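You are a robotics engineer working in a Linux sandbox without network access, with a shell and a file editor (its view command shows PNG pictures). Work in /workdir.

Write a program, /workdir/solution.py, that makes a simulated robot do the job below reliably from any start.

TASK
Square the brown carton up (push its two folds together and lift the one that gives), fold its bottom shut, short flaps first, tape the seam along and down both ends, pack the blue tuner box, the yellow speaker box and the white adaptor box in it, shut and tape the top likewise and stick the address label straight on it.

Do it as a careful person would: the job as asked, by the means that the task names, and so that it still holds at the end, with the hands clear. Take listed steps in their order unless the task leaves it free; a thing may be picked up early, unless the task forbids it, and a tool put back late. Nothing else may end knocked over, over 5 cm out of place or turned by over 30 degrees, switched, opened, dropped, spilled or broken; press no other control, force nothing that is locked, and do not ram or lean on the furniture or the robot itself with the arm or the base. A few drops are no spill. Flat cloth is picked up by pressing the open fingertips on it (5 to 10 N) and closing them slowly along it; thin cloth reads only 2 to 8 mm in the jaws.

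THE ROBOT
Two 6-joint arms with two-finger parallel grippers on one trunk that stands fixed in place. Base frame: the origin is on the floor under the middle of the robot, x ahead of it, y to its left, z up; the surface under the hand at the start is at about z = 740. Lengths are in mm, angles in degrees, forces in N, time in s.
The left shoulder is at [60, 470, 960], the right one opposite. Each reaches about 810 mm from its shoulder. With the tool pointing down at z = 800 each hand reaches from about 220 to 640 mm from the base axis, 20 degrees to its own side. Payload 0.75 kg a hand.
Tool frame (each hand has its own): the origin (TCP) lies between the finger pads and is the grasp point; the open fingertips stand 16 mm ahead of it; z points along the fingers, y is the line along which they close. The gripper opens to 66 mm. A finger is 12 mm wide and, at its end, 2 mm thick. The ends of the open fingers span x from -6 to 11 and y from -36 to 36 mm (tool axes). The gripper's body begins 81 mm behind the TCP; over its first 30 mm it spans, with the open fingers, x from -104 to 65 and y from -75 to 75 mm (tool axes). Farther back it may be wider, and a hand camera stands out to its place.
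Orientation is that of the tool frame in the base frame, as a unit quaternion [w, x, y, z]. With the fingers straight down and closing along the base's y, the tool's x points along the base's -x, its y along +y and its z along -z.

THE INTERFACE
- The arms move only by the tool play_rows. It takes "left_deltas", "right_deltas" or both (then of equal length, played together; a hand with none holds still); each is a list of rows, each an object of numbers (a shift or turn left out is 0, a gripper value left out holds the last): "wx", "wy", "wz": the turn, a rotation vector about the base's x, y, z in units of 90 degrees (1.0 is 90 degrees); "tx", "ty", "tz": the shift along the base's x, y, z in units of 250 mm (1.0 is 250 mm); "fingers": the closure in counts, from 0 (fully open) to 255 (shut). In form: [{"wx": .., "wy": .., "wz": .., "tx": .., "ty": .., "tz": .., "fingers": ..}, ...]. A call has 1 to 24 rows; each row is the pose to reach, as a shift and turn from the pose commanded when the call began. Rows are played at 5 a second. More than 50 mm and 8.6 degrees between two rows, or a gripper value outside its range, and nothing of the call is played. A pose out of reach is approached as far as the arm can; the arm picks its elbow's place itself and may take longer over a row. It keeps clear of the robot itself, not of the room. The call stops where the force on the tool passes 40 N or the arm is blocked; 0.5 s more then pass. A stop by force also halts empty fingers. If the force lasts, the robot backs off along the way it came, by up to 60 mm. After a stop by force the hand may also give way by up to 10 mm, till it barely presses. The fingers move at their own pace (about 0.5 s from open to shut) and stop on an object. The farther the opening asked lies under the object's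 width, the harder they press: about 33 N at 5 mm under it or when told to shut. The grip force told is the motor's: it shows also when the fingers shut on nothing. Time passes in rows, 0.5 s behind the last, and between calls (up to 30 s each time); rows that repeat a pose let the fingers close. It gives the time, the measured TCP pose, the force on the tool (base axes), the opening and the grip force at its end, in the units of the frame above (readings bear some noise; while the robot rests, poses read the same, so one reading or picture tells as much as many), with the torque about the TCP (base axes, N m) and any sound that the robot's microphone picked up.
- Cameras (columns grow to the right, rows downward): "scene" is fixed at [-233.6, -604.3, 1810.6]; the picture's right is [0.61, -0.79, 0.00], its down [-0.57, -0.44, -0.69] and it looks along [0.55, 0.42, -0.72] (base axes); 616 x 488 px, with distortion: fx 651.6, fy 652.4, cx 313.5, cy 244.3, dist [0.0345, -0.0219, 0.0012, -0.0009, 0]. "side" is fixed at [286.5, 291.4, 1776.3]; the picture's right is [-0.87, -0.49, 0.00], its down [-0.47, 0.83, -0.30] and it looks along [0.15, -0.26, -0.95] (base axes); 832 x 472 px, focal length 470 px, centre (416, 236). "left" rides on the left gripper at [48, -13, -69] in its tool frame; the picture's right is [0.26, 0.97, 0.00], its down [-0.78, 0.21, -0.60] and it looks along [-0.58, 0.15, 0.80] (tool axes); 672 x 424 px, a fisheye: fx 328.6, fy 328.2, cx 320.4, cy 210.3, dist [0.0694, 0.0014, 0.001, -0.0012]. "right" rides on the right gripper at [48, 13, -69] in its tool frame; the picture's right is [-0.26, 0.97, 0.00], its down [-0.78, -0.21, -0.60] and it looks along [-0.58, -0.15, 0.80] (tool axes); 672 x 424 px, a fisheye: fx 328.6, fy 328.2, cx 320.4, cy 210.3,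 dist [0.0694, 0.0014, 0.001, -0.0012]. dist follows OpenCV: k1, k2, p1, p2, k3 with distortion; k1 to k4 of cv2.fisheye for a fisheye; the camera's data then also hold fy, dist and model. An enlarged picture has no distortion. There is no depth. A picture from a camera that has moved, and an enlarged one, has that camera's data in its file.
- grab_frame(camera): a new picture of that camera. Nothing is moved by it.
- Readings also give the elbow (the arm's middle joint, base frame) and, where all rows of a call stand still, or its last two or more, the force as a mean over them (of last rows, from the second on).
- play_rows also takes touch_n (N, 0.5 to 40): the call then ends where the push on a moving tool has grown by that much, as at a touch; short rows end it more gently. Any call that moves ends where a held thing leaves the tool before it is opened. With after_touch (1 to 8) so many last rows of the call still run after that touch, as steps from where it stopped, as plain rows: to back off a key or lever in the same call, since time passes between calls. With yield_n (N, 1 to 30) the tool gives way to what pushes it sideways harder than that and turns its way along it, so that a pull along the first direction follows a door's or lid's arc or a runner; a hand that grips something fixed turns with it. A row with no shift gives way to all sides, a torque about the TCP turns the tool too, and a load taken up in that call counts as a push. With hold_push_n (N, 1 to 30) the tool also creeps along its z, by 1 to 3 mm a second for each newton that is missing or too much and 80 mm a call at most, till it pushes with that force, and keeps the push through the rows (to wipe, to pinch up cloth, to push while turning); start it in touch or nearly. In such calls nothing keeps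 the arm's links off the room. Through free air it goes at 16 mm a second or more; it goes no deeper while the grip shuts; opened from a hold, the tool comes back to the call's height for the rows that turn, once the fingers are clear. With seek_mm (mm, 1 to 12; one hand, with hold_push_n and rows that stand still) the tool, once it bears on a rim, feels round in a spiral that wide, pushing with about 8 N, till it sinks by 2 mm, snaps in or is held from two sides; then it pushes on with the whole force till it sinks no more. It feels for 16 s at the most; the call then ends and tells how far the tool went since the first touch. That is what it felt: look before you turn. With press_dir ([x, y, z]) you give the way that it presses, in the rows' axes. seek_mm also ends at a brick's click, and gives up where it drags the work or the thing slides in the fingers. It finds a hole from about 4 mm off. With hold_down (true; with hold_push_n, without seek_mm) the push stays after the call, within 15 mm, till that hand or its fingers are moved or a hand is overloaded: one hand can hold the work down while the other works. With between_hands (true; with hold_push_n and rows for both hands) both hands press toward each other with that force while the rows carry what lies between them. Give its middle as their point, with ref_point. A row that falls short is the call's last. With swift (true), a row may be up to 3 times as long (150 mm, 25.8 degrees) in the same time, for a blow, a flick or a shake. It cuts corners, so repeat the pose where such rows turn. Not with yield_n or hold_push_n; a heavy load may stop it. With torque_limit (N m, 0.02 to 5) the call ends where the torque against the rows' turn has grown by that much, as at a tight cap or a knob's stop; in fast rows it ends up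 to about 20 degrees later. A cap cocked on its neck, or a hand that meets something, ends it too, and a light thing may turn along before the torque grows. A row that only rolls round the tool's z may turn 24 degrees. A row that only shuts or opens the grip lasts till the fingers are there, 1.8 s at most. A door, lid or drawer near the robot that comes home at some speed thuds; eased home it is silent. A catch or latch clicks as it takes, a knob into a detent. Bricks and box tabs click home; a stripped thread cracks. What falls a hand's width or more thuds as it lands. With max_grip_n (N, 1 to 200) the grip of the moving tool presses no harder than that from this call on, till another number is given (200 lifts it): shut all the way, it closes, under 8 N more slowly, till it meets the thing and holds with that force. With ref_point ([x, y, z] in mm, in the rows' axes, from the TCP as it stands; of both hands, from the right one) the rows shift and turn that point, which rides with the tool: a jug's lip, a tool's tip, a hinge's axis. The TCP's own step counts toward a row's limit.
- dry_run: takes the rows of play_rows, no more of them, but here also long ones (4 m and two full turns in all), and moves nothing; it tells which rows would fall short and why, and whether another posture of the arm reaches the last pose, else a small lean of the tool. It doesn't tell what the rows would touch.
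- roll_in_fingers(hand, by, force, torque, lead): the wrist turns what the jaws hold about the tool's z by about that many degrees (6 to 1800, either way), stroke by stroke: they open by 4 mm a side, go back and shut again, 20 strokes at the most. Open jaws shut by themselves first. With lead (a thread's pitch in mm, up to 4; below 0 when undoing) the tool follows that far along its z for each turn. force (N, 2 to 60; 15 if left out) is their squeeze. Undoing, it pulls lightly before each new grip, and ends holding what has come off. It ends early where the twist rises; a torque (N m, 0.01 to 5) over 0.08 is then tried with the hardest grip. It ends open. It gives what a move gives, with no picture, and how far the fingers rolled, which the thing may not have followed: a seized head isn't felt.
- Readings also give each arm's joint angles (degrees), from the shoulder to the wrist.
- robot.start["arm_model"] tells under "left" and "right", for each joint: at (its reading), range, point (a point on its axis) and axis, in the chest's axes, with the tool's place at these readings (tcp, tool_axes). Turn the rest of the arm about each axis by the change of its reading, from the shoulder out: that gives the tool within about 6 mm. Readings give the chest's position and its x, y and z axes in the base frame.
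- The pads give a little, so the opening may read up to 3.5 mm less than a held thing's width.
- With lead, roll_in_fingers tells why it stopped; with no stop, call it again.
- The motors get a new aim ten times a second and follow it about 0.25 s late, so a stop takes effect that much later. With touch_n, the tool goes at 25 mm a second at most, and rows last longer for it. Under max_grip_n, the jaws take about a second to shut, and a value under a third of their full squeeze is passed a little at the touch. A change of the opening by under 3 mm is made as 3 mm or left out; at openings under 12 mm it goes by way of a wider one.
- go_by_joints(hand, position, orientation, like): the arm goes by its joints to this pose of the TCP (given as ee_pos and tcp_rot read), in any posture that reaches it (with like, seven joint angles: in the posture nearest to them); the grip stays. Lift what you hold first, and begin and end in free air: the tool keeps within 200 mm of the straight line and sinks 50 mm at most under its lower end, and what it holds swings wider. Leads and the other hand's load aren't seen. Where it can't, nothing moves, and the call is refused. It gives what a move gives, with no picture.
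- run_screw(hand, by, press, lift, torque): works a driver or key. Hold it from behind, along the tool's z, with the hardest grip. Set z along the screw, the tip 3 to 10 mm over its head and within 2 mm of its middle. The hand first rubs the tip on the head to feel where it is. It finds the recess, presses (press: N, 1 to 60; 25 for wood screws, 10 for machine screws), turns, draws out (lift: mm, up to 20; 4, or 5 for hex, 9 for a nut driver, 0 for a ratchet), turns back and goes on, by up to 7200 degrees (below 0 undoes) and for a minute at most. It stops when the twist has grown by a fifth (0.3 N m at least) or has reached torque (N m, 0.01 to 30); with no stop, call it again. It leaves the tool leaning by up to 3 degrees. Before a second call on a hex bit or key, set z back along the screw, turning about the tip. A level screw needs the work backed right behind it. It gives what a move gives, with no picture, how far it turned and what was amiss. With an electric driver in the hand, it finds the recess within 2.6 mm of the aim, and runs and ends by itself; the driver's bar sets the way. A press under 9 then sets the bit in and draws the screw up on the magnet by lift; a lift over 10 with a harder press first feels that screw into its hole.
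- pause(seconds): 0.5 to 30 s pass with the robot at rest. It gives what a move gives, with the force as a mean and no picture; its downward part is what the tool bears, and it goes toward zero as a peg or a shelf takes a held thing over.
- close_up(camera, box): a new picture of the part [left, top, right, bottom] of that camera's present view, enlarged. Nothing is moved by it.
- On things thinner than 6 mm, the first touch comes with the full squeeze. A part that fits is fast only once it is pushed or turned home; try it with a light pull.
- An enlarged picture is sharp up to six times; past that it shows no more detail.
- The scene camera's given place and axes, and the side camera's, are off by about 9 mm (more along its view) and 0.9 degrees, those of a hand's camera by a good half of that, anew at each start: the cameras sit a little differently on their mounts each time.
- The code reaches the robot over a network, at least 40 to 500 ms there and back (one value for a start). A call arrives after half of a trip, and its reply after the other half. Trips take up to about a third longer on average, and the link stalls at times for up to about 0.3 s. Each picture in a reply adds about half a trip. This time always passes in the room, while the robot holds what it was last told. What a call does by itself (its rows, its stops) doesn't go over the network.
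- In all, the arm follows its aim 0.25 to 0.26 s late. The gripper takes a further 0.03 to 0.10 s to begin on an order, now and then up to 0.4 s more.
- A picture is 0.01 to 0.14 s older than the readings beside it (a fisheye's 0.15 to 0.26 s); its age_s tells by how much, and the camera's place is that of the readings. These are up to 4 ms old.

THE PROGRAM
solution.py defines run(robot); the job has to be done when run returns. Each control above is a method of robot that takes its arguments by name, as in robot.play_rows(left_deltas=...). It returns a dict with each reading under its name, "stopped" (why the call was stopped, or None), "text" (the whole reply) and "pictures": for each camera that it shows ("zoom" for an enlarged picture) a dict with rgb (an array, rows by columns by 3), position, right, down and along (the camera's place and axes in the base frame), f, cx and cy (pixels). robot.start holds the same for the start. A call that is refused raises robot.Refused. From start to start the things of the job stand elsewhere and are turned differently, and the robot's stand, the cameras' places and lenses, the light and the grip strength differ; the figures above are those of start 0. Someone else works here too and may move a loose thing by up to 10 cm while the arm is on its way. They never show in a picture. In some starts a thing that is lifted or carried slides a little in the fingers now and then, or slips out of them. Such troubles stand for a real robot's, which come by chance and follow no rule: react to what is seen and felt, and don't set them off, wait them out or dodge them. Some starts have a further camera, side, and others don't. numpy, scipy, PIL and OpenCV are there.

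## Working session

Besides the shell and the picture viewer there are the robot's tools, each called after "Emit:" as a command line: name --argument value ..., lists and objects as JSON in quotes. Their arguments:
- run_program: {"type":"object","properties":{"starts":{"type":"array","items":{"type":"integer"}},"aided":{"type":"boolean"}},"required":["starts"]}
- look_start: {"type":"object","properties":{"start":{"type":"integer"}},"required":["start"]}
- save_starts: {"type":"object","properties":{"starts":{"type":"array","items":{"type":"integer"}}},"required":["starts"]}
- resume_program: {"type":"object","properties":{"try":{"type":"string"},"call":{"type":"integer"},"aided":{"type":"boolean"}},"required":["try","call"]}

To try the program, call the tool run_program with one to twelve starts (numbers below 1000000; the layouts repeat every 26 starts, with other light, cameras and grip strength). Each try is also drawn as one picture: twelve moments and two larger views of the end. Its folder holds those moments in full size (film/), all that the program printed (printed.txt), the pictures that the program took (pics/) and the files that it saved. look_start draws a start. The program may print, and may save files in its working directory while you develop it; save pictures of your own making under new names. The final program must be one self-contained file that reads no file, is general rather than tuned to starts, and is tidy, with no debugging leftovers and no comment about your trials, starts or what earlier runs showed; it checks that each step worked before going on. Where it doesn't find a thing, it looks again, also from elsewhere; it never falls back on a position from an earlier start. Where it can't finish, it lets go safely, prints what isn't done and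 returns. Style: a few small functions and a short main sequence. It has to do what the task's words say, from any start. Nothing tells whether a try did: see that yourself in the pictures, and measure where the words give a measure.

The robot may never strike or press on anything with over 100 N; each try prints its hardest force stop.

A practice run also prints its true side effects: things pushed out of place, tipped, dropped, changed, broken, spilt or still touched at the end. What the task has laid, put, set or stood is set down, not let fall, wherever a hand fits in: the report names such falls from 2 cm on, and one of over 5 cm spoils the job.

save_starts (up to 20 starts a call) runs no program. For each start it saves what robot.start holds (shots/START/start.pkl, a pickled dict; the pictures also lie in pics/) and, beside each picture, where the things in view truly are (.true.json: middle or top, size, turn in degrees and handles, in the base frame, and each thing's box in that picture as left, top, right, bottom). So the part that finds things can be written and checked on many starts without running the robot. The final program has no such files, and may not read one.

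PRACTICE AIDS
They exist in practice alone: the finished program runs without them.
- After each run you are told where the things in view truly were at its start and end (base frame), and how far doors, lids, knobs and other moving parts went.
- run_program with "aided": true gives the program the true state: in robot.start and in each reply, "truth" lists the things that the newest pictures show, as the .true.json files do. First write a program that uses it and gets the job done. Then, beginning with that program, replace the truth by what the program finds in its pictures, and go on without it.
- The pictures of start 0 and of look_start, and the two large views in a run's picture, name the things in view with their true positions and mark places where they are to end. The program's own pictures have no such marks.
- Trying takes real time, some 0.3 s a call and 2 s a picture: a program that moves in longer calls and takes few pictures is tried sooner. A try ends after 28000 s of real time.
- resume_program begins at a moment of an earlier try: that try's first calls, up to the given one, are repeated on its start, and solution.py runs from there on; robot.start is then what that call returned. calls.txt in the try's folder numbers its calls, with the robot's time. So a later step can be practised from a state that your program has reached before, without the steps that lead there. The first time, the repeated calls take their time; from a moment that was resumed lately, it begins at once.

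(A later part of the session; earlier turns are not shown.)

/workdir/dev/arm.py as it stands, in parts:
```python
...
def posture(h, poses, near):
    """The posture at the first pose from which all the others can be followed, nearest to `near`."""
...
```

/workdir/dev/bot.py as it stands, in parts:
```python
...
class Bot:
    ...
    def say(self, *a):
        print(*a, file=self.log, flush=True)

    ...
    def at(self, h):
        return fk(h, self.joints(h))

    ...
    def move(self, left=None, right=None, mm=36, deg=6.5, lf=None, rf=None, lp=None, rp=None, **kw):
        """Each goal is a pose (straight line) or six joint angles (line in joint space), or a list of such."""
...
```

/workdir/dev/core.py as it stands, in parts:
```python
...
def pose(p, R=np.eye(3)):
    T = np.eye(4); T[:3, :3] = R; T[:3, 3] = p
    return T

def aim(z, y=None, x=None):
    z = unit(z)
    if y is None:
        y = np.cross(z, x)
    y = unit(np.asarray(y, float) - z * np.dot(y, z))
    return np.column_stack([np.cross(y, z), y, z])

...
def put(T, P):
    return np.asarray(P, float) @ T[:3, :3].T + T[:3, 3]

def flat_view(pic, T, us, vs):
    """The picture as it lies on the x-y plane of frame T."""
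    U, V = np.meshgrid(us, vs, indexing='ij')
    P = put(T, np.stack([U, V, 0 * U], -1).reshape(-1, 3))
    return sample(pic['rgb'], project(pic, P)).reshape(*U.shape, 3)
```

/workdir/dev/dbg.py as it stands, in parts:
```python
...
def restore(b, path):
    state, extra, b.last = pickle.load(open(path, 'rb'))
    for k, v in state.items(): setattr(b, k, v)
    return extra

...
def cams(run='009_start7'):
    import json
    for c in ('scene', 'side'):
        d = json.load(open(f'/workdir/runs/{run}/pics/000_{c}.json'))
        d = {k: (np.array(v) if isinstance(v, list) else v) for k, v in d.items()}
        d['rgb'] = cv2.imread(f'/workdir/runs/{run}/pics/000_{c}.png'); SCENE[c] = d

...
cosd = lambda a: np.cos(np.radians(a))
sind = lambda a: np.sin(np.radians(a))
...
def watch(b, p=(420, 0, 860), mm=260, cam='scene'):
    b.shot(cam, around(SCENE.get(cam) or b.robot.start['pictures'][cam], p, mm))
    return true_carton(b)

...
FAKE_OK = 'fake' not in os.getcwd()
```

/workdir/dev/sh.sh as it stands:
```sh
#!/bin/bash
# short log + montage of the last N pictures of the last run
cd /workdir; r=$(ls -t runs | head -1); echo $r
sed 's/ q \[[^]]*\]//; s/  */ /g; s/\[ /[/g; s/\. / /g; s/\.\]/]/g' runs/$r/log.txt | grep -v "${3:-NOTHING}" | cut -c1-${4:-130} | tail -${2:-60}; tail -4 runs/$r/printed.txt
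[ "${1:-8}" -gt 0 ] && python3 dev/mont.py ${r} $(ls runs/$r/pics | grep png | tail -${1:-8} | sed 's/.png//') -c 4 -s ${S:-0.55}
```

View /tmp/m.png

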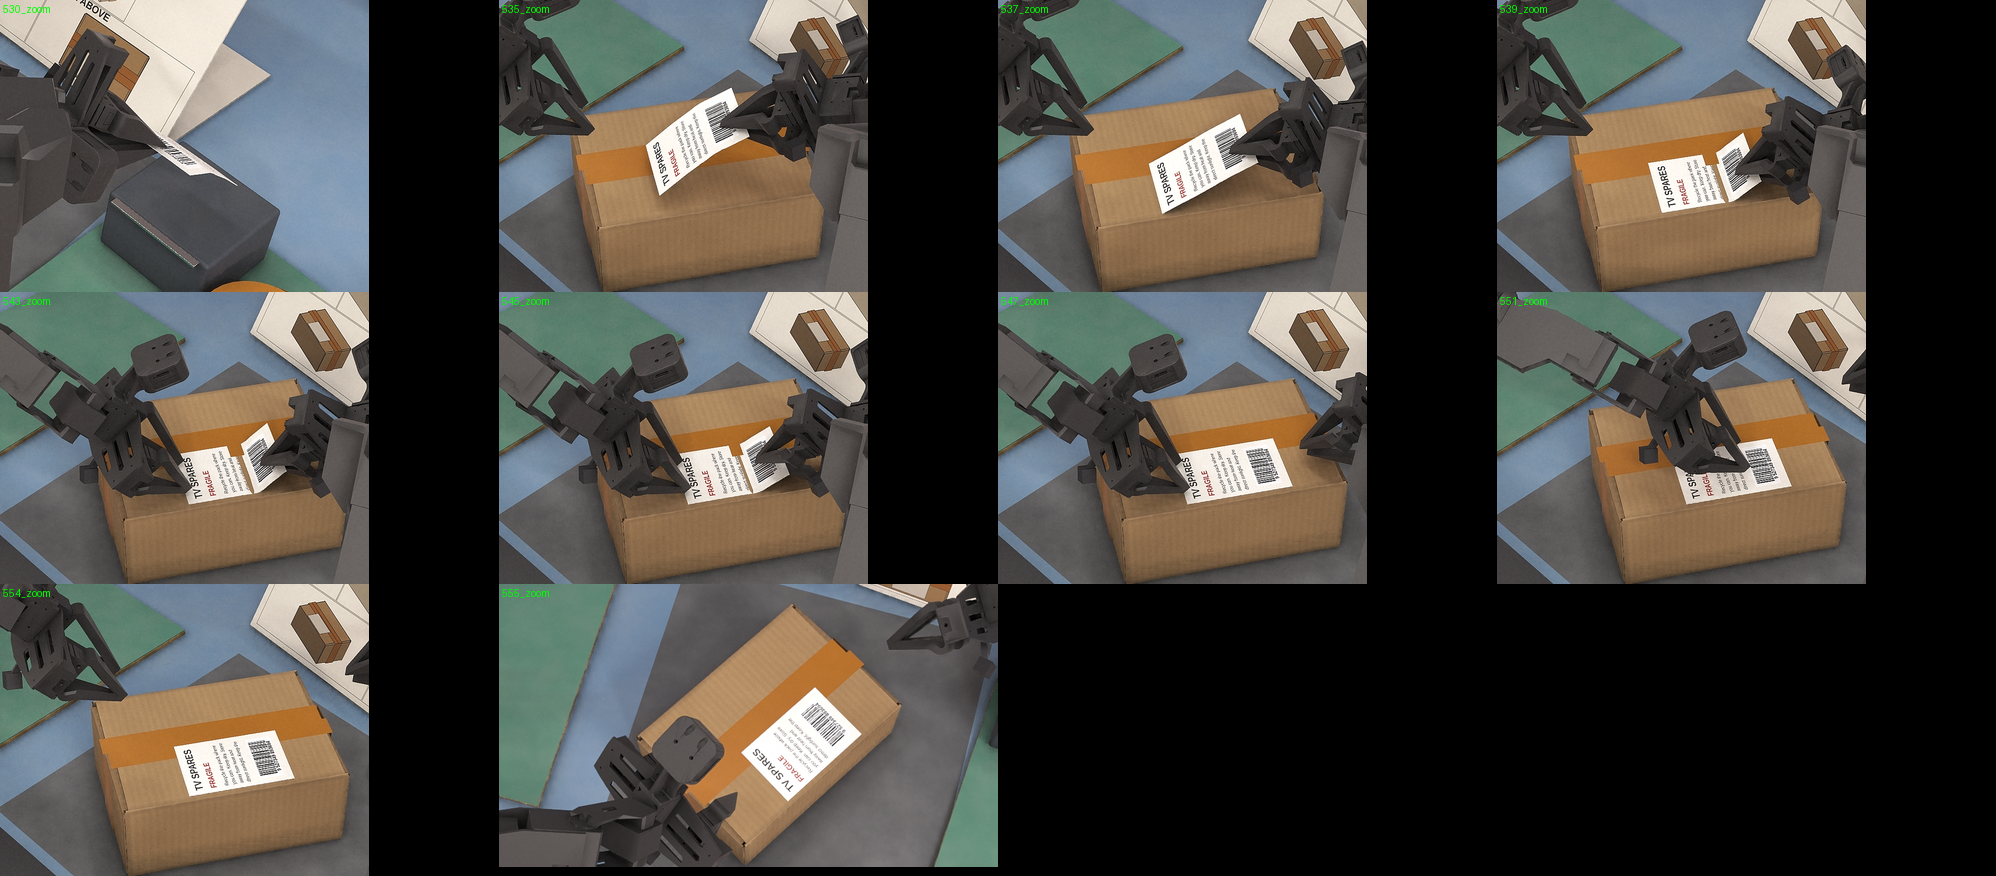

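```bash
cd /workdir
python3 - <<'E'
import json,glob,pickle
for s in range(26):
    T={}
    for f in glob.glob(f'shots/{s}/pics/*.true.json'):
        d=json.load(open(f))
        for t in (d if isinstance(d,list) else d.get('things',d)): T[t['name']]=t
    st=pickle.load(open(f'shots/{s}/start.pkl','rb'))
    def f(n):
        t=T.get(n); return '%4d %4d %4d'%(t['centre'][0],t['centre'][1],t['yaw']) if t else ' '*14
    sc=st['pictures']['scene']
    print('%2d'%s,'C',f('brown carton'),'|L',f('address label'),'|G',f('red tape gun'),'|P',f('packing board'),'|B',f('blue tuner box'),'|Y',f('yellow speaker box'),'|W',f('white adaptor box'),'|',[int(x) for x in sc['position']], 'S' if 'side' in st['pictures'] else '')
E
ls runs/051_start7; ls runs/051_start7/pics | head -5; cat runs/051_start7/pics/555_zoom.json; tail -3 runs/051_start7/calls.txt
```

```text
 0 C  432  -24  -88 |L  522 -402  -89 |G                |P                |B  438  407    5 |Y  440  312    1 |W  442  212   -2 | [-233, -604, 1810] S
 1 C  467  125  -90 |L  537 -265  -90 |G                |P                |B  572  380  -86 |Y  477  380  -90 |W  377  380  -93 | [141, 499, 1602] S
 2 C  410   59  -84 |L  589 -297 -106 |G                |P  507 -331 -106 |B  584  369  -91 |Y  490  377  -94 |W  390  385  -98 | [165, 537, 1655] S
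 3 C  452    1  -78 |L  545 -349  -93 |G                |P                |B  570  303  -82 |Y  475  296  -86 |W  376  289  -89 | [260, -697, 1420] S
 4 C                |L  537 -365  -90 |G                |P                |B  468  311   90 |Y  563  305   87 |W  663  298   83 | [260, -1245, 1966] S
 5 C                |L  597 -410  -90 |G                |P                |B  480  423    4 |Y  482  328    1 |W  483  228   -2 | [181, -682, 1525] S
 6 C  454  100  -85 |L  528 -251  -89 |G                |P                |B  653  377  -87 |Y  558  377  -90 |W  458  378  -93 | [822, 437, 1614] S
 7 C  391   70  -90 |L  513 -354  -95 |G                |P                |B  547  318  -86 |Y  452  317  -89 |W  352  316  -92 | [-239, -698, 1733] S
 8 C  419   97  -96 |L  558 -256  -98 |G                |P                |B  414  551   14 |Y  431  458   11 |W  450  359    7 | [958, -1014, 2026] S
 9 C                |L  597 -250  -97 |G                |P                |B  646  381  -87 |Y  551  382  -90 |W  451  383  -94 | [196, -555, 1437] S
10 C  480  158  -90 |L  538 -205  -96 |G                |P  463 -252  -96 |B  576  454  -94 |Y  482  466  -97 |W  383  479 -100 | [-154, 603, 1883] S
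11 C  468  123  -86 |L  587 -265  -90 |G                |P                |B  486  403   94 |Y  581  404   91 |W  681  405   88 | [188, -500, 1537] S
12 C  427   61  -91 |L  555 -300  -89 |G                |P                |B  596  368  -76 |Y  503  352  -79 |W  404  334  -83 | [154, -589, 1439] S
13 C  501    9  -90 |L  536 -356  -93 |G                |P                |B  349  337   93 |Y  444  337   90 |W  544  336   87 | [163, 623, 1474] S
14 C  467   86 -104 |L  537 -315  -90 |G                |P                |B  583  354  -85 |Y  488  352  -88 |W  388  350  -92 | [692, 589, 1541] S
15 C  472  -36  -75 |L  537 -415  -90 |G                |P                |B  584  227  -91 |Y  490  234  -94 |W  390  242  -97 | [372, -840, 1857] S
16 C  463  -40  -78 |L  569 -408  -95 |G                |P                |B  580  267  -86 |Y  485  267  -89 |W  385  266  -93 | [717, 617, 1430] S
17 C                |L  537 -415  -90 |G                |P                |B  434  378    4 |Y  434  283    1 |W  434  183   -3 | [339, -687, 1528] S
18 C  428  117  -66 |L  516 -260  -93 |G                |P                |B  550  379  -92 |Y  456  389  -96 |W  356  399  -99 | [3, 715, 1357] S
19 C  484  168 -107 |L  559 -209  -91 |G                |P                |B  560  467  -79 |Y  466  455  -82 |W  367  441  -85 | [248, -401, 1594] S
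20 C  447  140  -82 |L  537 -265  -90 |G                |P                |B  435  359 -176 |Y  434  454 -179 |W  433  554  177 | [722, -704, 1835] S
21 C  485   22  -83 |L  583 -357  -92 |G                |P                |B  448  450   11 |Y  460  356    7 |W  472  257    4 | [729, -595, 1537] S
22 C  460  -17 -105 |L  561 -348  -94 |G                |P                |B  595  287  -93 |Y  501  299  -97 |W  401  311 -100 | [350, -699, 1453] S
23 C                |L  532 -303  -89 |G                |P                |B  584  332  -96 |Y  491  348  -99 |W  392  365 -103 | [346, -928, 1650] S
24 C  467   75  -90 |L  537 -315  -90 |G                |P                |B  572  330  -87 |Y  477  330  -90 |W  377  330  -93 | [696, 640, 1464] S
25 C  467   75  -90 |L  537 -315  -90 |G                |P                |B  572  330  -86 |Y  477  330  -90 |W  377  330  -93 | [263, 632, 1498] S
calls.txt
done.pkl
film
film.png
log.txt
over.pkl
pics
printed.txt
rec.pkl
solution.py
523_zoom.json
523_zoom.png
528_zoom.json
528_zoom.png
530_zoom.json
{"position": [28.4, -130.7, 2101.3], "right": [0.2816, -0.9595, 0.0], "down": [-0.9068, -0.2662, -0.327], "along": [0.3138, 0.0921, -0.945], "f": 1949.3, "cx": 419.0, "cy": 174.4, "age_s": 0.111}474 1023.8 s play_rows
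475 1024.2 s close_up
476 1024.8 s close_up
```

```bash
cd /workdir; python3 - <<'E'
import cv2,numpy as np,pickle,sys
sys.path.insert(0,'dev')
from core import *
ims=[]
for s in range(26):
    st=pickle.load(open(f'shots/{s}/start.pkl','rb'))
    p=st['pictures']['side']
    v=flat_view(p,pose([0,0,760]),np.arange(850,150,-3.5),np.arange(700,-700,-3.5))
    v=np.ascontiguousarray(v[...,::-1]); cv2.putText(v,str(s),(2,14),0,.5,(0,255,0),1); ims.append(v)
while len(ims)%4: ims.append(0*ims[0])
cv2.imwrite('/tmp/m.png',np.vstack([np.hstack(ims[i:i+4]) for i in range(0,len(ims),4)]))
E
```

```text
(no output)
```

View /tmp/m.png

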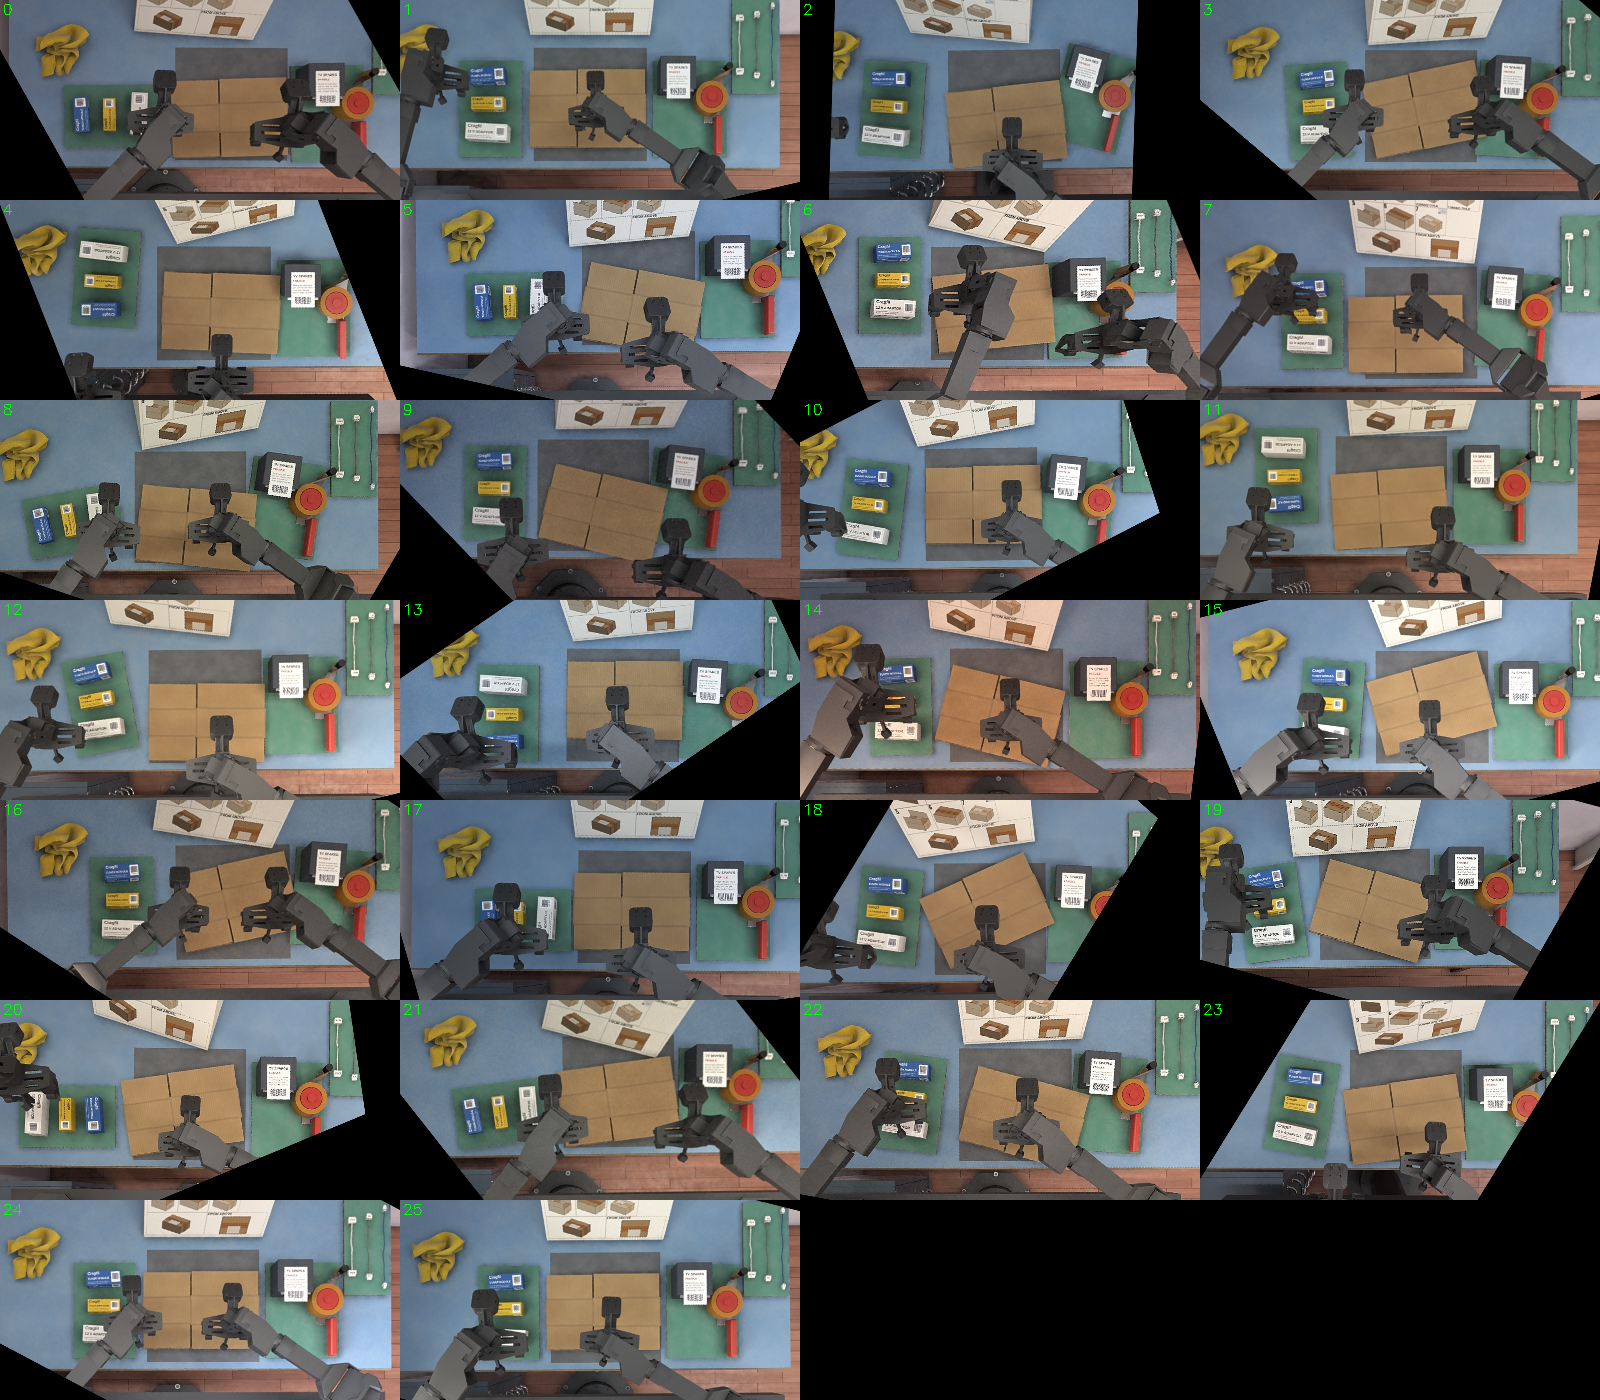

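```bash
cd /workdir; cat dev/e8.py; sed 's/ q \[[^]]*\]//; s/  */ /g' runs/014_start7/log.txt | cut -c1-150 | tail -32; python3 - <<'E'
import json,glob
seen={}
for s in range(26):
    for f in glob.glob(f'shots/{s}/pics/*.true.json'):
        d=json.load(open(f))
        for t in (d if isinstance(d,list) else d.get('things',d)):
            if 'brown' not in t['name']: seen.setdefault(t['name'],{})[s]=t
for n,v in seen.items():
    t=next(iter(v.values())); print(n,len(v),t.get('size'),t['centre'],t.get('yaw'))
print([(s,t['centre'][:2],t['yaw']) for s,t in seen['order board'].items()])
E
```

```text
def run(robot):
    b = Bot(robot); restore(b, '/workdir/runs/013_start7/half.pkl'); cams()
    G = level([407, 18, 740], -4); R = G[:3, :3]
    P = lambda *p: put(G, p); V = lambda *v: R @ np.array(v, float)
    L = lambda y, z, a=25: tool(P(0, y, z), V(0, -sind(a), -cosd(a)), x=V(0, 1, -1))
    def Rr(t, r=158, off=10, a=None):
        a = a or 25 + 0.45 * t
        return tool(P(0, -120 - r * cosd(t) - off * sind(t), 4 + r * sind(t) - off * cosd(t)), V(0, sind(a), -cosd(a)), x=V(0, 1, 1))
    def see(): peek(b, 'scene', P(0, -60, 60), 300)
    b.move(left=L(120, -2, 30), right=Rr(33, 168, 6, 25), mm=8); see()
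    b.move(left=L(126, -2, 30), right=[Rr(40, 165), Rr(50)], mm=10); see()
    b.move(right=[Rr(40), Rr(30), Rr(20)], mm=10); see()
    b.move(right=[Rr(t) for t in (30, 40, 50, 60, 70, 80, 90)], mm=15); see()
    b.move(right=[Rr(t) for t in (80, 70, 60, 50)], mm=15); see()
    b.move(left=L(126, -2, 35), right=[Rr(t) for t in (60, 70, 80, 90, 100)], mm=15); see()
    b.move(right=[Rr(t) for t in (90, 80, 70, 60)], mm=15); see()
    keep(b, 'half')
 #59 t=98 l [422. 148. 757.] err [5.7 1.7 4.2] [-0.1 -0.7 0.7] F [-8. 10. 8.] gap 0.0 
 #59 t=98 r [ 389. -259. 843.] err [ 1.2 -6.2 -3.2] [-0.7 0.3 0.2] F [10. -2. -1.] gap 0.0 
 TRUTH C [405.0, 20.0, 743.0] yaw -93.0 tilt 1 lw=32.0 rw=32.0 ltf=0.1 lbf=0.1 bw=148.0 rtf=-0.1 rbf=-0.1 ftf=0.1 btf=0.1 bbf=0.1
 #61 t=100 l [422. 152. 756.] err [6. 0.3 3.7] [-0.3 -0.5 0.3] F [ 7. -2. 1.] gap 0.0 
 #61 t=100 r [ 396. -231. 872.] err [ 5.6 -7.5 1.4] [ 0. -0.5 -0.7] F [ -5. -11. 5.] gap 0.0 
 TRUTH C [406.0, 24.0, 743.0] yaw -94.0 tilt 1 lw=47.4 rw=47.4 ltf=0.1 rtf=-0.1 lbf=0.1 bw=132.6 rbf=-0.1 ftf=0.1 btf=0.1
 #63 t=104 r [ 391. -271. 802.] err [ 3.2 -7.9 -0.5] [-0. 0.2 -0.7] F [ -2. -11. 5.] gap 0.0 
 TRUTH C [406.0, 27.0, 743.0] yaw -94.0 tilt 1 lw=18.1 rw=18.1 ltf=0.1 rtf=-0.1 lbf=0.1 bw=161.9 rbf=-0.1 ftf=0.1 btf=0.1
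 #65 t=108 r [ 409. -142. 912.] err [ 11.9 -15.1 2.7] [-0.3 -0.5 -1.8] F [ -9. -26. 10.] gap 0.0 
 TRUTH C [413.0, 31.0, 744.0] yaw -92.0 tilt 1 lw=79.1 rw=79.1 ltf=0.1 rtf=-0.1 lbf=0.1 rbf=-0.1 bw=100.9 ftf=0.6 btf=0.1
 #67 t=112 r [ 393. -224. 875.] err [ 3. -0.9 4.5] [ 0.6 -0.5 -0.2] F [ 4. -2. 4.] gap 0.0 
 TRUTH C [406.0, 27.0, 743.0] yaw -93.0 tilt 1 lw=48.8 rw=48.8 ltf=0.1 lbf=0.1 rtf=-0.1 rbf=-0.1 bw=131.2 ftf=0.6 btf=0.1
 #69 t=115 l [428. 164. 757.] err [11.5 10.4 4.8] [-1.2 -0.2 1.1] F [-1. 3. 3.] gap 0.0 stopped in row 10 (right hand): the force on the tool passed i
 #69 t=115 r [ 424. -127. 914.] err [ 25.3 -26.9 6.7] [ 0. -0.8 -3.6] F [ 3. -3. -0.] gap 0.0 stopped in row 10 (right hand): the force on the tool pa
 TRUTH C [415.0, 32.0, 744.0] yaw -92.0 tilt 1 lw=84.5 rw=84.5 ltf=0.1 rtf=-0.1 lbf=0.1 rbf=-0.1 bw=95.5 ftf=1.3 btf=0.1
 #71 t=119 r [ 393. -200. 897.] err [ 1.3 2.3 11. ] [ 0.8 -0.9 0.3] F [10. 3. -5.] gap 0.0 
 TRUTH C [414.0, 32.0, 742.0] yaw -93.0 tilt 0 lw=25.0 bw=155.0 rw=25.0 ltf=0.1 lbf=0.1 bbf=0.1 btf=0.1 rbf=-0.1 rtf=-0.1
KEEP half call 72
blue tuner box 26 [120.0, 50.0, 40.0] [438.0, 407.0, 768.0] 5.0
yellow speaker box 26 [110.0, 42.0, 36.0] [440.0, 312.0, 766.0] 1.0
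white adaptor box 26 [140.0, 54.0, 48.0] [442.0, 212.0, 772.0] -2.0
address label 26 [76.0, 114.0, 0.0] [522.0, -402.0, 823.0] -89.0
order board 23 [220.0, 340.0, 8.0] [440.0, 302.0, 744.0] 1.0
label feeder 10 [120.0, 118.0, 75.0] [563.0, -265.0, 785.0] -90.0
packing board 2 [260.0, 340.0, 8.0] [507.0, -331.0, 744.0] -106.0
[(0, [440.0, 302.0], 1.0), (1, [467.0, 380.0], -90.0), (2, [480.0, 377.0], -95.0), (3, [465.0, 296.0], -86.0), (5, [482.0, 318.0], 1.0), (6, [548.0, 377.0], -90.0), (7, [442.0, 317.0], -89.0), (9, [541.0, 382.0], -91.0), (10, [472.0, 467.0], -97.0), (11, [591.0, 404.0], 91.0), (12, [493.0, 350.0], -80.0), (13, [454.0, 337.0], 90.0), (14, [478.0, 352.0], -89.0), (15, [480.0, 235.0], -94.0), (16, [475.0, 267.0], -90.0), (17, [434.0, 273.0], 0.0), (18, [446.0, 390.0], -96.0), (19, [456.0, 453.0], -82.0), (20, [434.0, 464.0], -180.0), (21, [461.0, 346.0], 7.0), (22, [491.0, 300.0], -97.0), (24, [467.0, 330.0], -90.0), (25, [467.0, 330.0], -90.0)]
```

```bash
cd /workdir; sed 's/ q \[[^]]*\]//; s/  */ /g' runs/013_start7/log.txt | cut -c1-110 | tail -24; ls runs/013_start7/pics | grep png | tr '\n' ' '; python3 dev/mont.py 013_start7 $(ls runs/013_start7/pics | grep png | grep -v zoom | tail -2 | sed 's/.png//') -c 2 -s 1
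```

```text
 #42 t=78 r [ 391. -287. 772.] err [ 1.4 0.5 -0.2] [ 0. -0.5 0. ] F [2. 1. 5.] gap 0.0 
 #43 t=79 l [411. 162. 757.] err [ 3.2 -1.4 3.9] [-0.3 -0.4 -0.1] F [-7. 9. 14.] gap 0.0 
 #43 t=79 r [ 389. -286. 763.] err [-0.4 1. 4.2] [ 0.2 0.1 -0.1] F [-3. -2. 12.] gap 0.0 
 #44 t=81 l [412. 159. 756.] err [4.4 1.9 3.3] [-0.3 -0.3 0.3] F [-7. 8. 7.] gap 0.0 
 #44 t=81 r [ 390. -285. 763.] err [ 0.2 -5.7 3.9] [-0.2 0.4 -0.3] F [-13. -14. 21.] gap 0.0 
 #47 t=84 l [414. 152. 756.] err [5.9 5. 3.2] [-0.2 -0.4 0.7] F [-6. 12. 9.] gap 0.0 
 #47 t=84 r [ 392. -277. 763.] err [ 2.2 -7.6 3.8] [-0.4 0.3 -0.5] F [-11. -14. 17.] gap 0.0 
 TRUTH C [403.0, 24.0, 742.0] yaw -92.0 tilt 0 lw=2.0 ltf=0.1 bw=178.0 lbf=0.1 rbf=-0.1 ftf=0.0 btf=0.1 bbf=0.
 #49 t=86 l [420. 151. 756.] err [12.1 11.9 3.4] [ 0.2 -0.7 1.3] F [-7. 23. 13.] gap 0.0 
 #49 t=86 r [ 393. -276. 764.] err [ 3.5 -14.7 1.5] [-0.9 0.6 -0.9] F [-11. -20. 12.] gap 0.0 
 TRUTH C [407.0, 23.0, 742.0] yaw -93.0 tilt 0 lw=2.0 ltf=0.1 bw=178.0 lbf=0.1 rbf=-0.1 btf=0.1 ftf=0.0 bbf=0.
 #51 t=88 l [423. 150. 757.] err [15.3 15. 3.8] [ 0.3 -1. 1.6] F [-6. 24. 14.] gap 0.0 
 #51 t=88 r [ 392. -276. 765.] err [ 2.3 -19.1 -4.4] [-1.6 1. -1.2] F [ -5. -20. -6.] gap 0.0 
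 TRUTH C [407.0, 23.0, 742.0] yaw -93.0 tilt 0 lw=2.0 ltf=0.1 bw=178.0 rbf=-0.1 lbf=0.1 ftf=0.0 btf=0.1 bbf=0.
 #53 t=90 l [425. 151. 756.] err [17. 17.2 3.2] [ 0.4 -0.9 1.9] F [-7. 25. 13.] gap 0.0 
 #53 t=90 r [ 390. -276. 767.] err [ -0.1 -20.6 -11.9] [-2.2 1.9 -1.1] F [ -1. -19. -8.] gap 0.0 
 TRUTH C [406.0, 22.0, 743.0] yaw -94.0 tilt 0 lw=2.0 ltf=0.1 bw=178.0 rbf=-0.1 lbf=0.1 ftf=0.0 btf=0.1 bbf=0.
 #55 t=92 l [426. 150. 756.] err [17.5 17. 3.6] [ 0.4 -1. 1.8] F [-4. 25. 13.] gap 0.0 
 #55 t=92 r [ 389. -275. 789.] err [ -0.3 -18.7 -10.4] [-2.4 1.6 -0.1] F [ 7. -13. -5.] gap 0.0 
 TRUTH C [406.0, 22.0, 749.0] yaw -94.0 tilt 4 lw=2.0 ltf=0.1 bw=178.0 rbf=-0.1 lbf=0.1 ftf=0.0 btf=0.1 bbf=0.
 #57 t=96 l [423. 146. 756.] err [15.1 12.5 3.7] [ 0.2 -1.1 1.3] F [-4. 17. 11.] gap 0.0 
 #57 t=96 r [ 392. -270. 824.] err [ 2.7 -10.6 -4.1] [-1.2 0.6 -0.1] F [ 7. -7. -1.] gap 0.0 
 TRUTH C [407.0, 17.0, 742.0] yaw -93.0 tilt 0 lw=23.5 ltf=0.1 rtf=-0.1 bw=156.5 lbf=0.1 rbf=-0.1 ftf=0.0 btf=
KEEP half call 58
043_right.png 052_zoom.png 058_right.png 059_left.png 062_zoom.png 064_zoom.png 067_zoom.png 069_zoom.png 071_zoom.png 074_zoom.png /workdir/runs/013_start7 2 (1344, 424)
```

View /tmp/m.png

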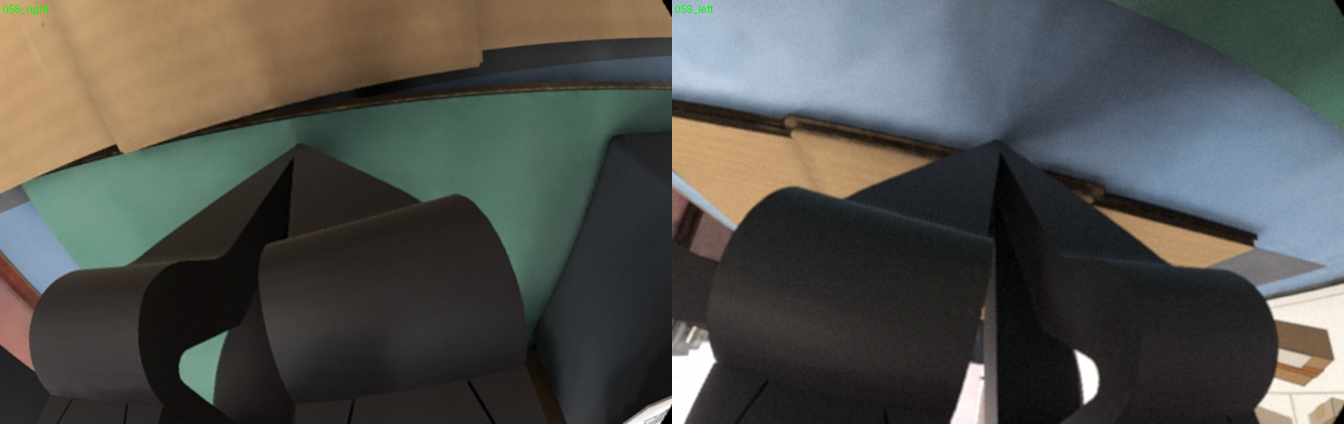

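```bash
cd /workdir/dev; cat > e34.py <<'E'
def run(robot):
    b = Bot(robot); C = restore(b, '/workdir/runs/009_start7/cal.pkl')['C']; cams()
    def tipc(p, t, s, flat):
        z = V(0, -s * sind(t), -cosd(t)); inward = V(0, -s * cosd(t), sind(t))
        R = aim(z, y=V(0, 1, 0)) if flat else aim(z, x=inward)
        half = 2.5 if flat else 6.5
        return pose(p - half * inward - 17 * z, R)
    first = True
    for name, tl, fl, tr, fr, lift in (('yv', 0, 1, 0, 1, 0), ('x15', 15, 0, 10, 0, 0), ('x22', 22, 0, 0, 0, 0), ('y25', 25, 1, 0, 1, 0), ('x22b', 22, 0, 10, 0, 25)):
        G = C @ pose([0, 0, -89]); R = C[:3, :3]
        P = lambda *p: put(G, p); V = lambda *v: R @ np.array(v, float)
        L = lambda d, z: tipc(P(0, 124 + d, z + (0 if fl else 12 * sind(tl))), tl, 1, fl)
        Rr = lambda d, z: tipc(P(0, -294 - d, z + 5), tr, -1, fr)
        b.move(left=posture('left', [L(12, 60), L(0, 0)], b.q['left']), right=posture('right', [Rr(12, 60), Rr(0, 0)], b.q['right']), lf=255, rf=255, free=1)
        b.move(left=L(10, 15), right=Rr(10, 15), mm=15, free=1); b.move(left=L(8, 0), right=Rr(8, 1), mm=5)
        if first:
            b.move(left=L(-30, 0), right=Rr(38, 4), mm=6); G = G @ pose([0, -30, 0]); b.move(right=Rr(8, 1), mm=5); first = False
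        go = V(0, 1, 0); tips = lambda: np.linalg.norm(put(b.at('left'), [0, 0, 17]) - put(b.at('right'), [0, 0, 17]))
        b.move(left=L(0, -1), right=Rr(0, 1), mm=3, lp=-10 * go, rp=10 * go); d0 = tips()
        b.move(left=L(0, lift - 1), right=Rr(-1, 32 + lift), mm=4); watch(b, P(0, -80, 30), 280)
        for f in (14, 18, 22, 26, 30):
            ok = b.move(left=[L(0, lift - 1)] * 3, right=[Rr(-1, 32 + lift)] * 3, lp=-f * go, rp=f * go); b.say('   TEST', name, f, 'closer %.1f' % (d0 - tips()))
            if not ok or d0 - tips() > 7 and FAKE_OK: break
        watch(b, P(0, -80, 30), 280)
        b.move(left=[L(0, lift - 1)] * 3, right=[Rr(-1, 32 + lift)] * 3, lp=-8 * go, rp=8 * go)
        b.move(left=L(0, 0), right=Rr(0, 2), mm=4); b.move(left=L(10, 0), right=Rr(10, 2), mm=4, lp=0 * go, rp=0 * go)
        b.move(left=L(14, 60), right=Rr(14, 60), mm=15)
        c, s = watch(b, P(0, -80, 30), 280); C = c if FAKE_OK and c is not None else C
E
./mk.sh core.py arm.py see.py bot.py steps.py dbg.py e34.py; python3 fake.py 2>&1 | grep '#\|Err\|ik' | cut -c1-190 | awk 'NR%9==1 || /Err|ik/'
```

```text
  #34 n=8 l q [ 38.  26. 102.   0.  52.  38.] low 143 tip 60 white 33 r q [ 35.  23. 107.   0.  50.  35.] low 148 tip 65 feeder 79 | 295
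  #44 n=3 l q [43. 37. 96. -0. 47. 42.] low 82 tip -1 white 30 r q [ 33.  25. 110.   0.  45.  33.] low 120 tip 37 feeder 63 | 270
  #55 n=4 l q [ 32.  31. 111.  24.  32. 102.] low 77 tip -0 white -4 r q [ 31.  29. 113.  15.  34. 108.] low 87 tip 4 feeder 26 | 356
  #66 n=8 l q [ 33.  31. 110.  24.  32. 103.] low 76 tip -1 oboard -1 r q [ 32.  29. 112.  15.  35. 110.] low 88 tip 5 feeder 32 | 340
  #77 n=3 l q [ 30.  31. 113.  40.  30.  86.] low 60 tip -1 white -4 r q [ 36.  27. 106.   0.  47. 126.] low 120 tip 37 feeder 61 | 336
  #88 n=4 l q [ 27.  29. 115.  45.  32. -11.] low 61 tip 13 white 1 r q [ 35.  29. 107.   0.  44.  35.] low 103 tip 20 feeder 56 | 335
  #99 n=3 l q [ 29.  32. 114.  48.  30. -12.] low 45 tip -3 white -10 r q [ 37.  28. 105.   0.  47.  37.] low 120 tip 37 feeder 76 | 314
  #110 n=3 l q [ 30.  27. 114.  36.  33.  90.] low 85 tip 24 white 8 r q [ 32.  22. 111.  13.  43. 113.] low 143 tip 60 feeder 68 | 352
```

Emit:
resume_program --try "009_start7" --call 33 --aided true

```text
start 7: the program ran to its end; ended at 181 s after 72 calls; force stops 0; side effects: none; picture: runs/052_start7/film.png
truly, at the start (base frame, mm): brown carton middle [391.0, 70.0, 742.0], turned -90.0 degrees; blue tuner box middle [547.0, 318.0, 768.0], turned -86.0 degrees; brown carton inside top [346.0, 70.0, 829.0], turned -90.0 degrees; yellow speaker box middle [452.0, 317.0, 766.0], turned -89.0 degrees; white adaptor box middle [352.0, 316.0, 772.0], turned -92.0 degrees; address label middle [513.0, -354.0, 823.0], turned -95.0 degrees; brown carton back wall middle [391.0, -100.0, 752.0], turned to 178.0 degrees (shut 90.0, open 0.0); brown carton back bottom flap middle [298.0, -100.0, 752.0], turned to 0.1 degrees (shut 90.0, open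 0.0); brown carton right wall middle [392.0, -135.0, 745.0], turned to 2.0 degrees (shut 90.0, open 0.0); brown carton right bottom flap middle [302.0, -136.0, 745.0], turned to -0.1 degrees (shut 90.0, open 0.0); brown carton back top flap middle [485.0, -99.0, 752.0], turned to 0.1 degrees (shut 90.0, open 0.0); order board middle [442.0, 317.0, 744.0], turned -89.0 degrees; brown carton right top flap middle [482.0, -135.0, 745.0], turned to -0.1 degrees (shut 90.0, open 0.0); brown carton front bottom flap middle [297.0, 69.0, 742.0], turned to -0.0 degrees (shut 90.0, open 0.0); brown carton left wall middle [390.0, 105.0, 749.0], turned to 2.0 degrees (shut 90.0, open 0.0); brown carton left bottom flap middle [300.0, 105.0, 749.0], turned to 0.1 degrees (shut 90.0, open 0.0)
truly, at the end (base frame, mm): brown carton middle [389.0, 67.0, 742.0], turned -88.0 degrees; blue tuner box middle [547.0, 319.0, 768.0], turned -86.0 degrees; brown carton inside top [345.0, 65.0, 828.0], turned -88.0 degrees; yellow speaker box middle [452.0, 318.0, 766.0], turned -89.0 degrees; white adaptor box middle [353.0, 324.0, 772.0], turned -91.0 degrees; address label middle [513.0, -354.0, 823.0], turned -95.0 degrees; brown carton left wall middle [388.0, 102.0, 749.0], turned to 2.0 degrees (shut 90.0, open 0.0); brown carton right wall middle [397.0, -138.0, 745.0], turned to 2.0 degrees (shut 90.0, open 0.0); order board middle [442.0, 319.0, 744.0], turned -90.0 degrees; brown carton left bottom flap middle [298.0, 99.0, 748.0], turned to 0.2 degrees (shut 90.0, open 0.0); brown carton left top flap middle [478.0, 106.0, 748.0], turned to 0.2 degrees (shut 90.0, open 0.0); brown carton right bottom flap middle [307.0, -141.0, 745.0], turned to -0.0 degrees (shut 90.0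, open 0.0); brown carton right top flap middle [487.0, -134.0, 745.0], turned to -0.0 degrees (shut 90.0, open 0.0); brown carton back wall middle [396.0, -103.0, 752.0], turned to 178.0 degrees (shut 90.0, open 0.0); packing board middle [439.0, -402.0, 744.0], turned -95.0 degrees; label feeder middle [539.0, -356.0, 785.0], turned -95.0 degrees
truly, parts that move: brown carton back wall turns from 90 (shut) to 0 (open) degrees: 178 at the start, 177.9 to 178 on the way, 178 at the end; brown carton back bottom flap turns from 90 (shut) to 0 (open) degrees: 0.1 at the start, 0.1 to 0.4 on the way, 0.4 at the end; brown carton right wall turns from 90 (shut) to 0 (open) degrees: 2 at the start, 2 to 2.2 on the way, 2 at the end; brown carton right bottom flap turns from 90 (shut) to 0 (open) degrees: -0.1 at the start, -0.1 to -0 on the way, -0 at the end; brown carton back top flap turns from 90 (shut) to 0 (open) degrees: 0.1 at the start, 0.1 to 0.5 on the way, 0.4 at the end; brown carton right top flap turns from 90 (shut) to 0 (open) degrees: -0.1 at the start, -0.1 to -0 on the way, -0 at the end; brown carton front bottom flap turns from 90 (shut) to 0 (open) degrees: -0 at the start, -0 to -0 on the way, 0 at the end; brown carton left wall turns from 90 (shut) to 0 (open) degrees: 2 at the start, 2 to 2.2 on the way, 2 at the end
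```

```bash
cd /workdir/dev; S=0.45 ./sh.sh 12 200 '#' 110
```

```text
052_start7
 TRUE mid [389 -44 760] x [100 1 -0] y [-1 100 -6] wall 2.0 b:0 0 0 -0 t:0 0 - -0 res 0.7
 TEST yv 14 closer 0.4
 TEST yv 18 closer 0.3
 TEST yv 22 closer -0.4
 TEST yv 26 closer 0.0
 TEST yv 30 closer 0.9
 TRUE mid [390 -43 762] x [100 1 0] y [-1 100 -7] wall 2.1 b:0 0 0 -0 t:0 0 - -0 res 0.5
 TRUE mid [390 -46 747] x [100 1 0] y [-1 100 0] wall 2.0 b:- 0 - -0 t:- 0 - -0 res 0.8
 TRUE mid [393 -42 760] x [100 2 0] y [-2 100 -7] wall 2.0 b:0 0 - -0 t:0 0 - -0 res 0.5
 TEST x15 14 closer 2.0
 TEST x15 18 closer 14.4
 TRUE mid [392 -36 761] x [100 2 -0] y [-2 100 -7] wall 2.0 b:0 0 0 -0 t:0 0 - -0 res 0.5
 TRUE mid [394 -15 747] x [100 2 0] y [-2 100 -0] wall 2.0 b:0 0 - -0 t:0 0 - - res 0.6
 TRUE mid [393 -12 747] x [100 1 -0] y [-1 100 -0] wall 2.0 b:0 0 - -0 t:- 0 0 -0 res 0.6
 TEST x22 14 closer 15.8
 TRUE mid [393 -16 747] x [100 2 -0] y [-2 100 -0] wall 2.0 b:- 0 0 -0 t:- 0 0 -0 res 0.8
 TRUE mid [392 -17 747] x [100 3 -0] y [-3 100 -0] wall 2.0 b:- 0 - -0 t:- 0 - -0 res 0.5
 TRUE mid [391 -19 747] x [100 3 0] y [-3 100 -0] wall 2.0 b:- 0 0 -0 t:- 0 0 -0 res 0.7
 TEST y25 14 closer 16.5
 TRUE mid [391 -22 747] x [100 3 0] y [-3 100 -0] wall 2.0 b:- 0 0 -0 t:- 0 0 -0 res 0.5
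 TRUE mid [391 -23 747] x [100 3 -0] y [-3 100 -0] wall 2.0 b:- 0 - -0 t:- 0 0 -0 res 0.6
 TRUE mid [392 -18 747] x [100 4 0] y [-4 100 -0] wall 2.0 b:0 0 - -0 t:0 0 - -0 res 0.5
 TEST x22b 14 closer 17.7
 TRUE mid [392 -18 747] x [100 4 0] y [-4 100 -0] wall 2.0 b:0 0 - -0 t:0 0 - -0 res 0.5
 TRUE mid [392 -18 747] x [100 4 -0] y [-4 100 -0] wall 2.0 b:- 0 - -0 t:- 0 - -0 res 0.5
/workdir/runs/052_start7 12 (1108, 657)
```

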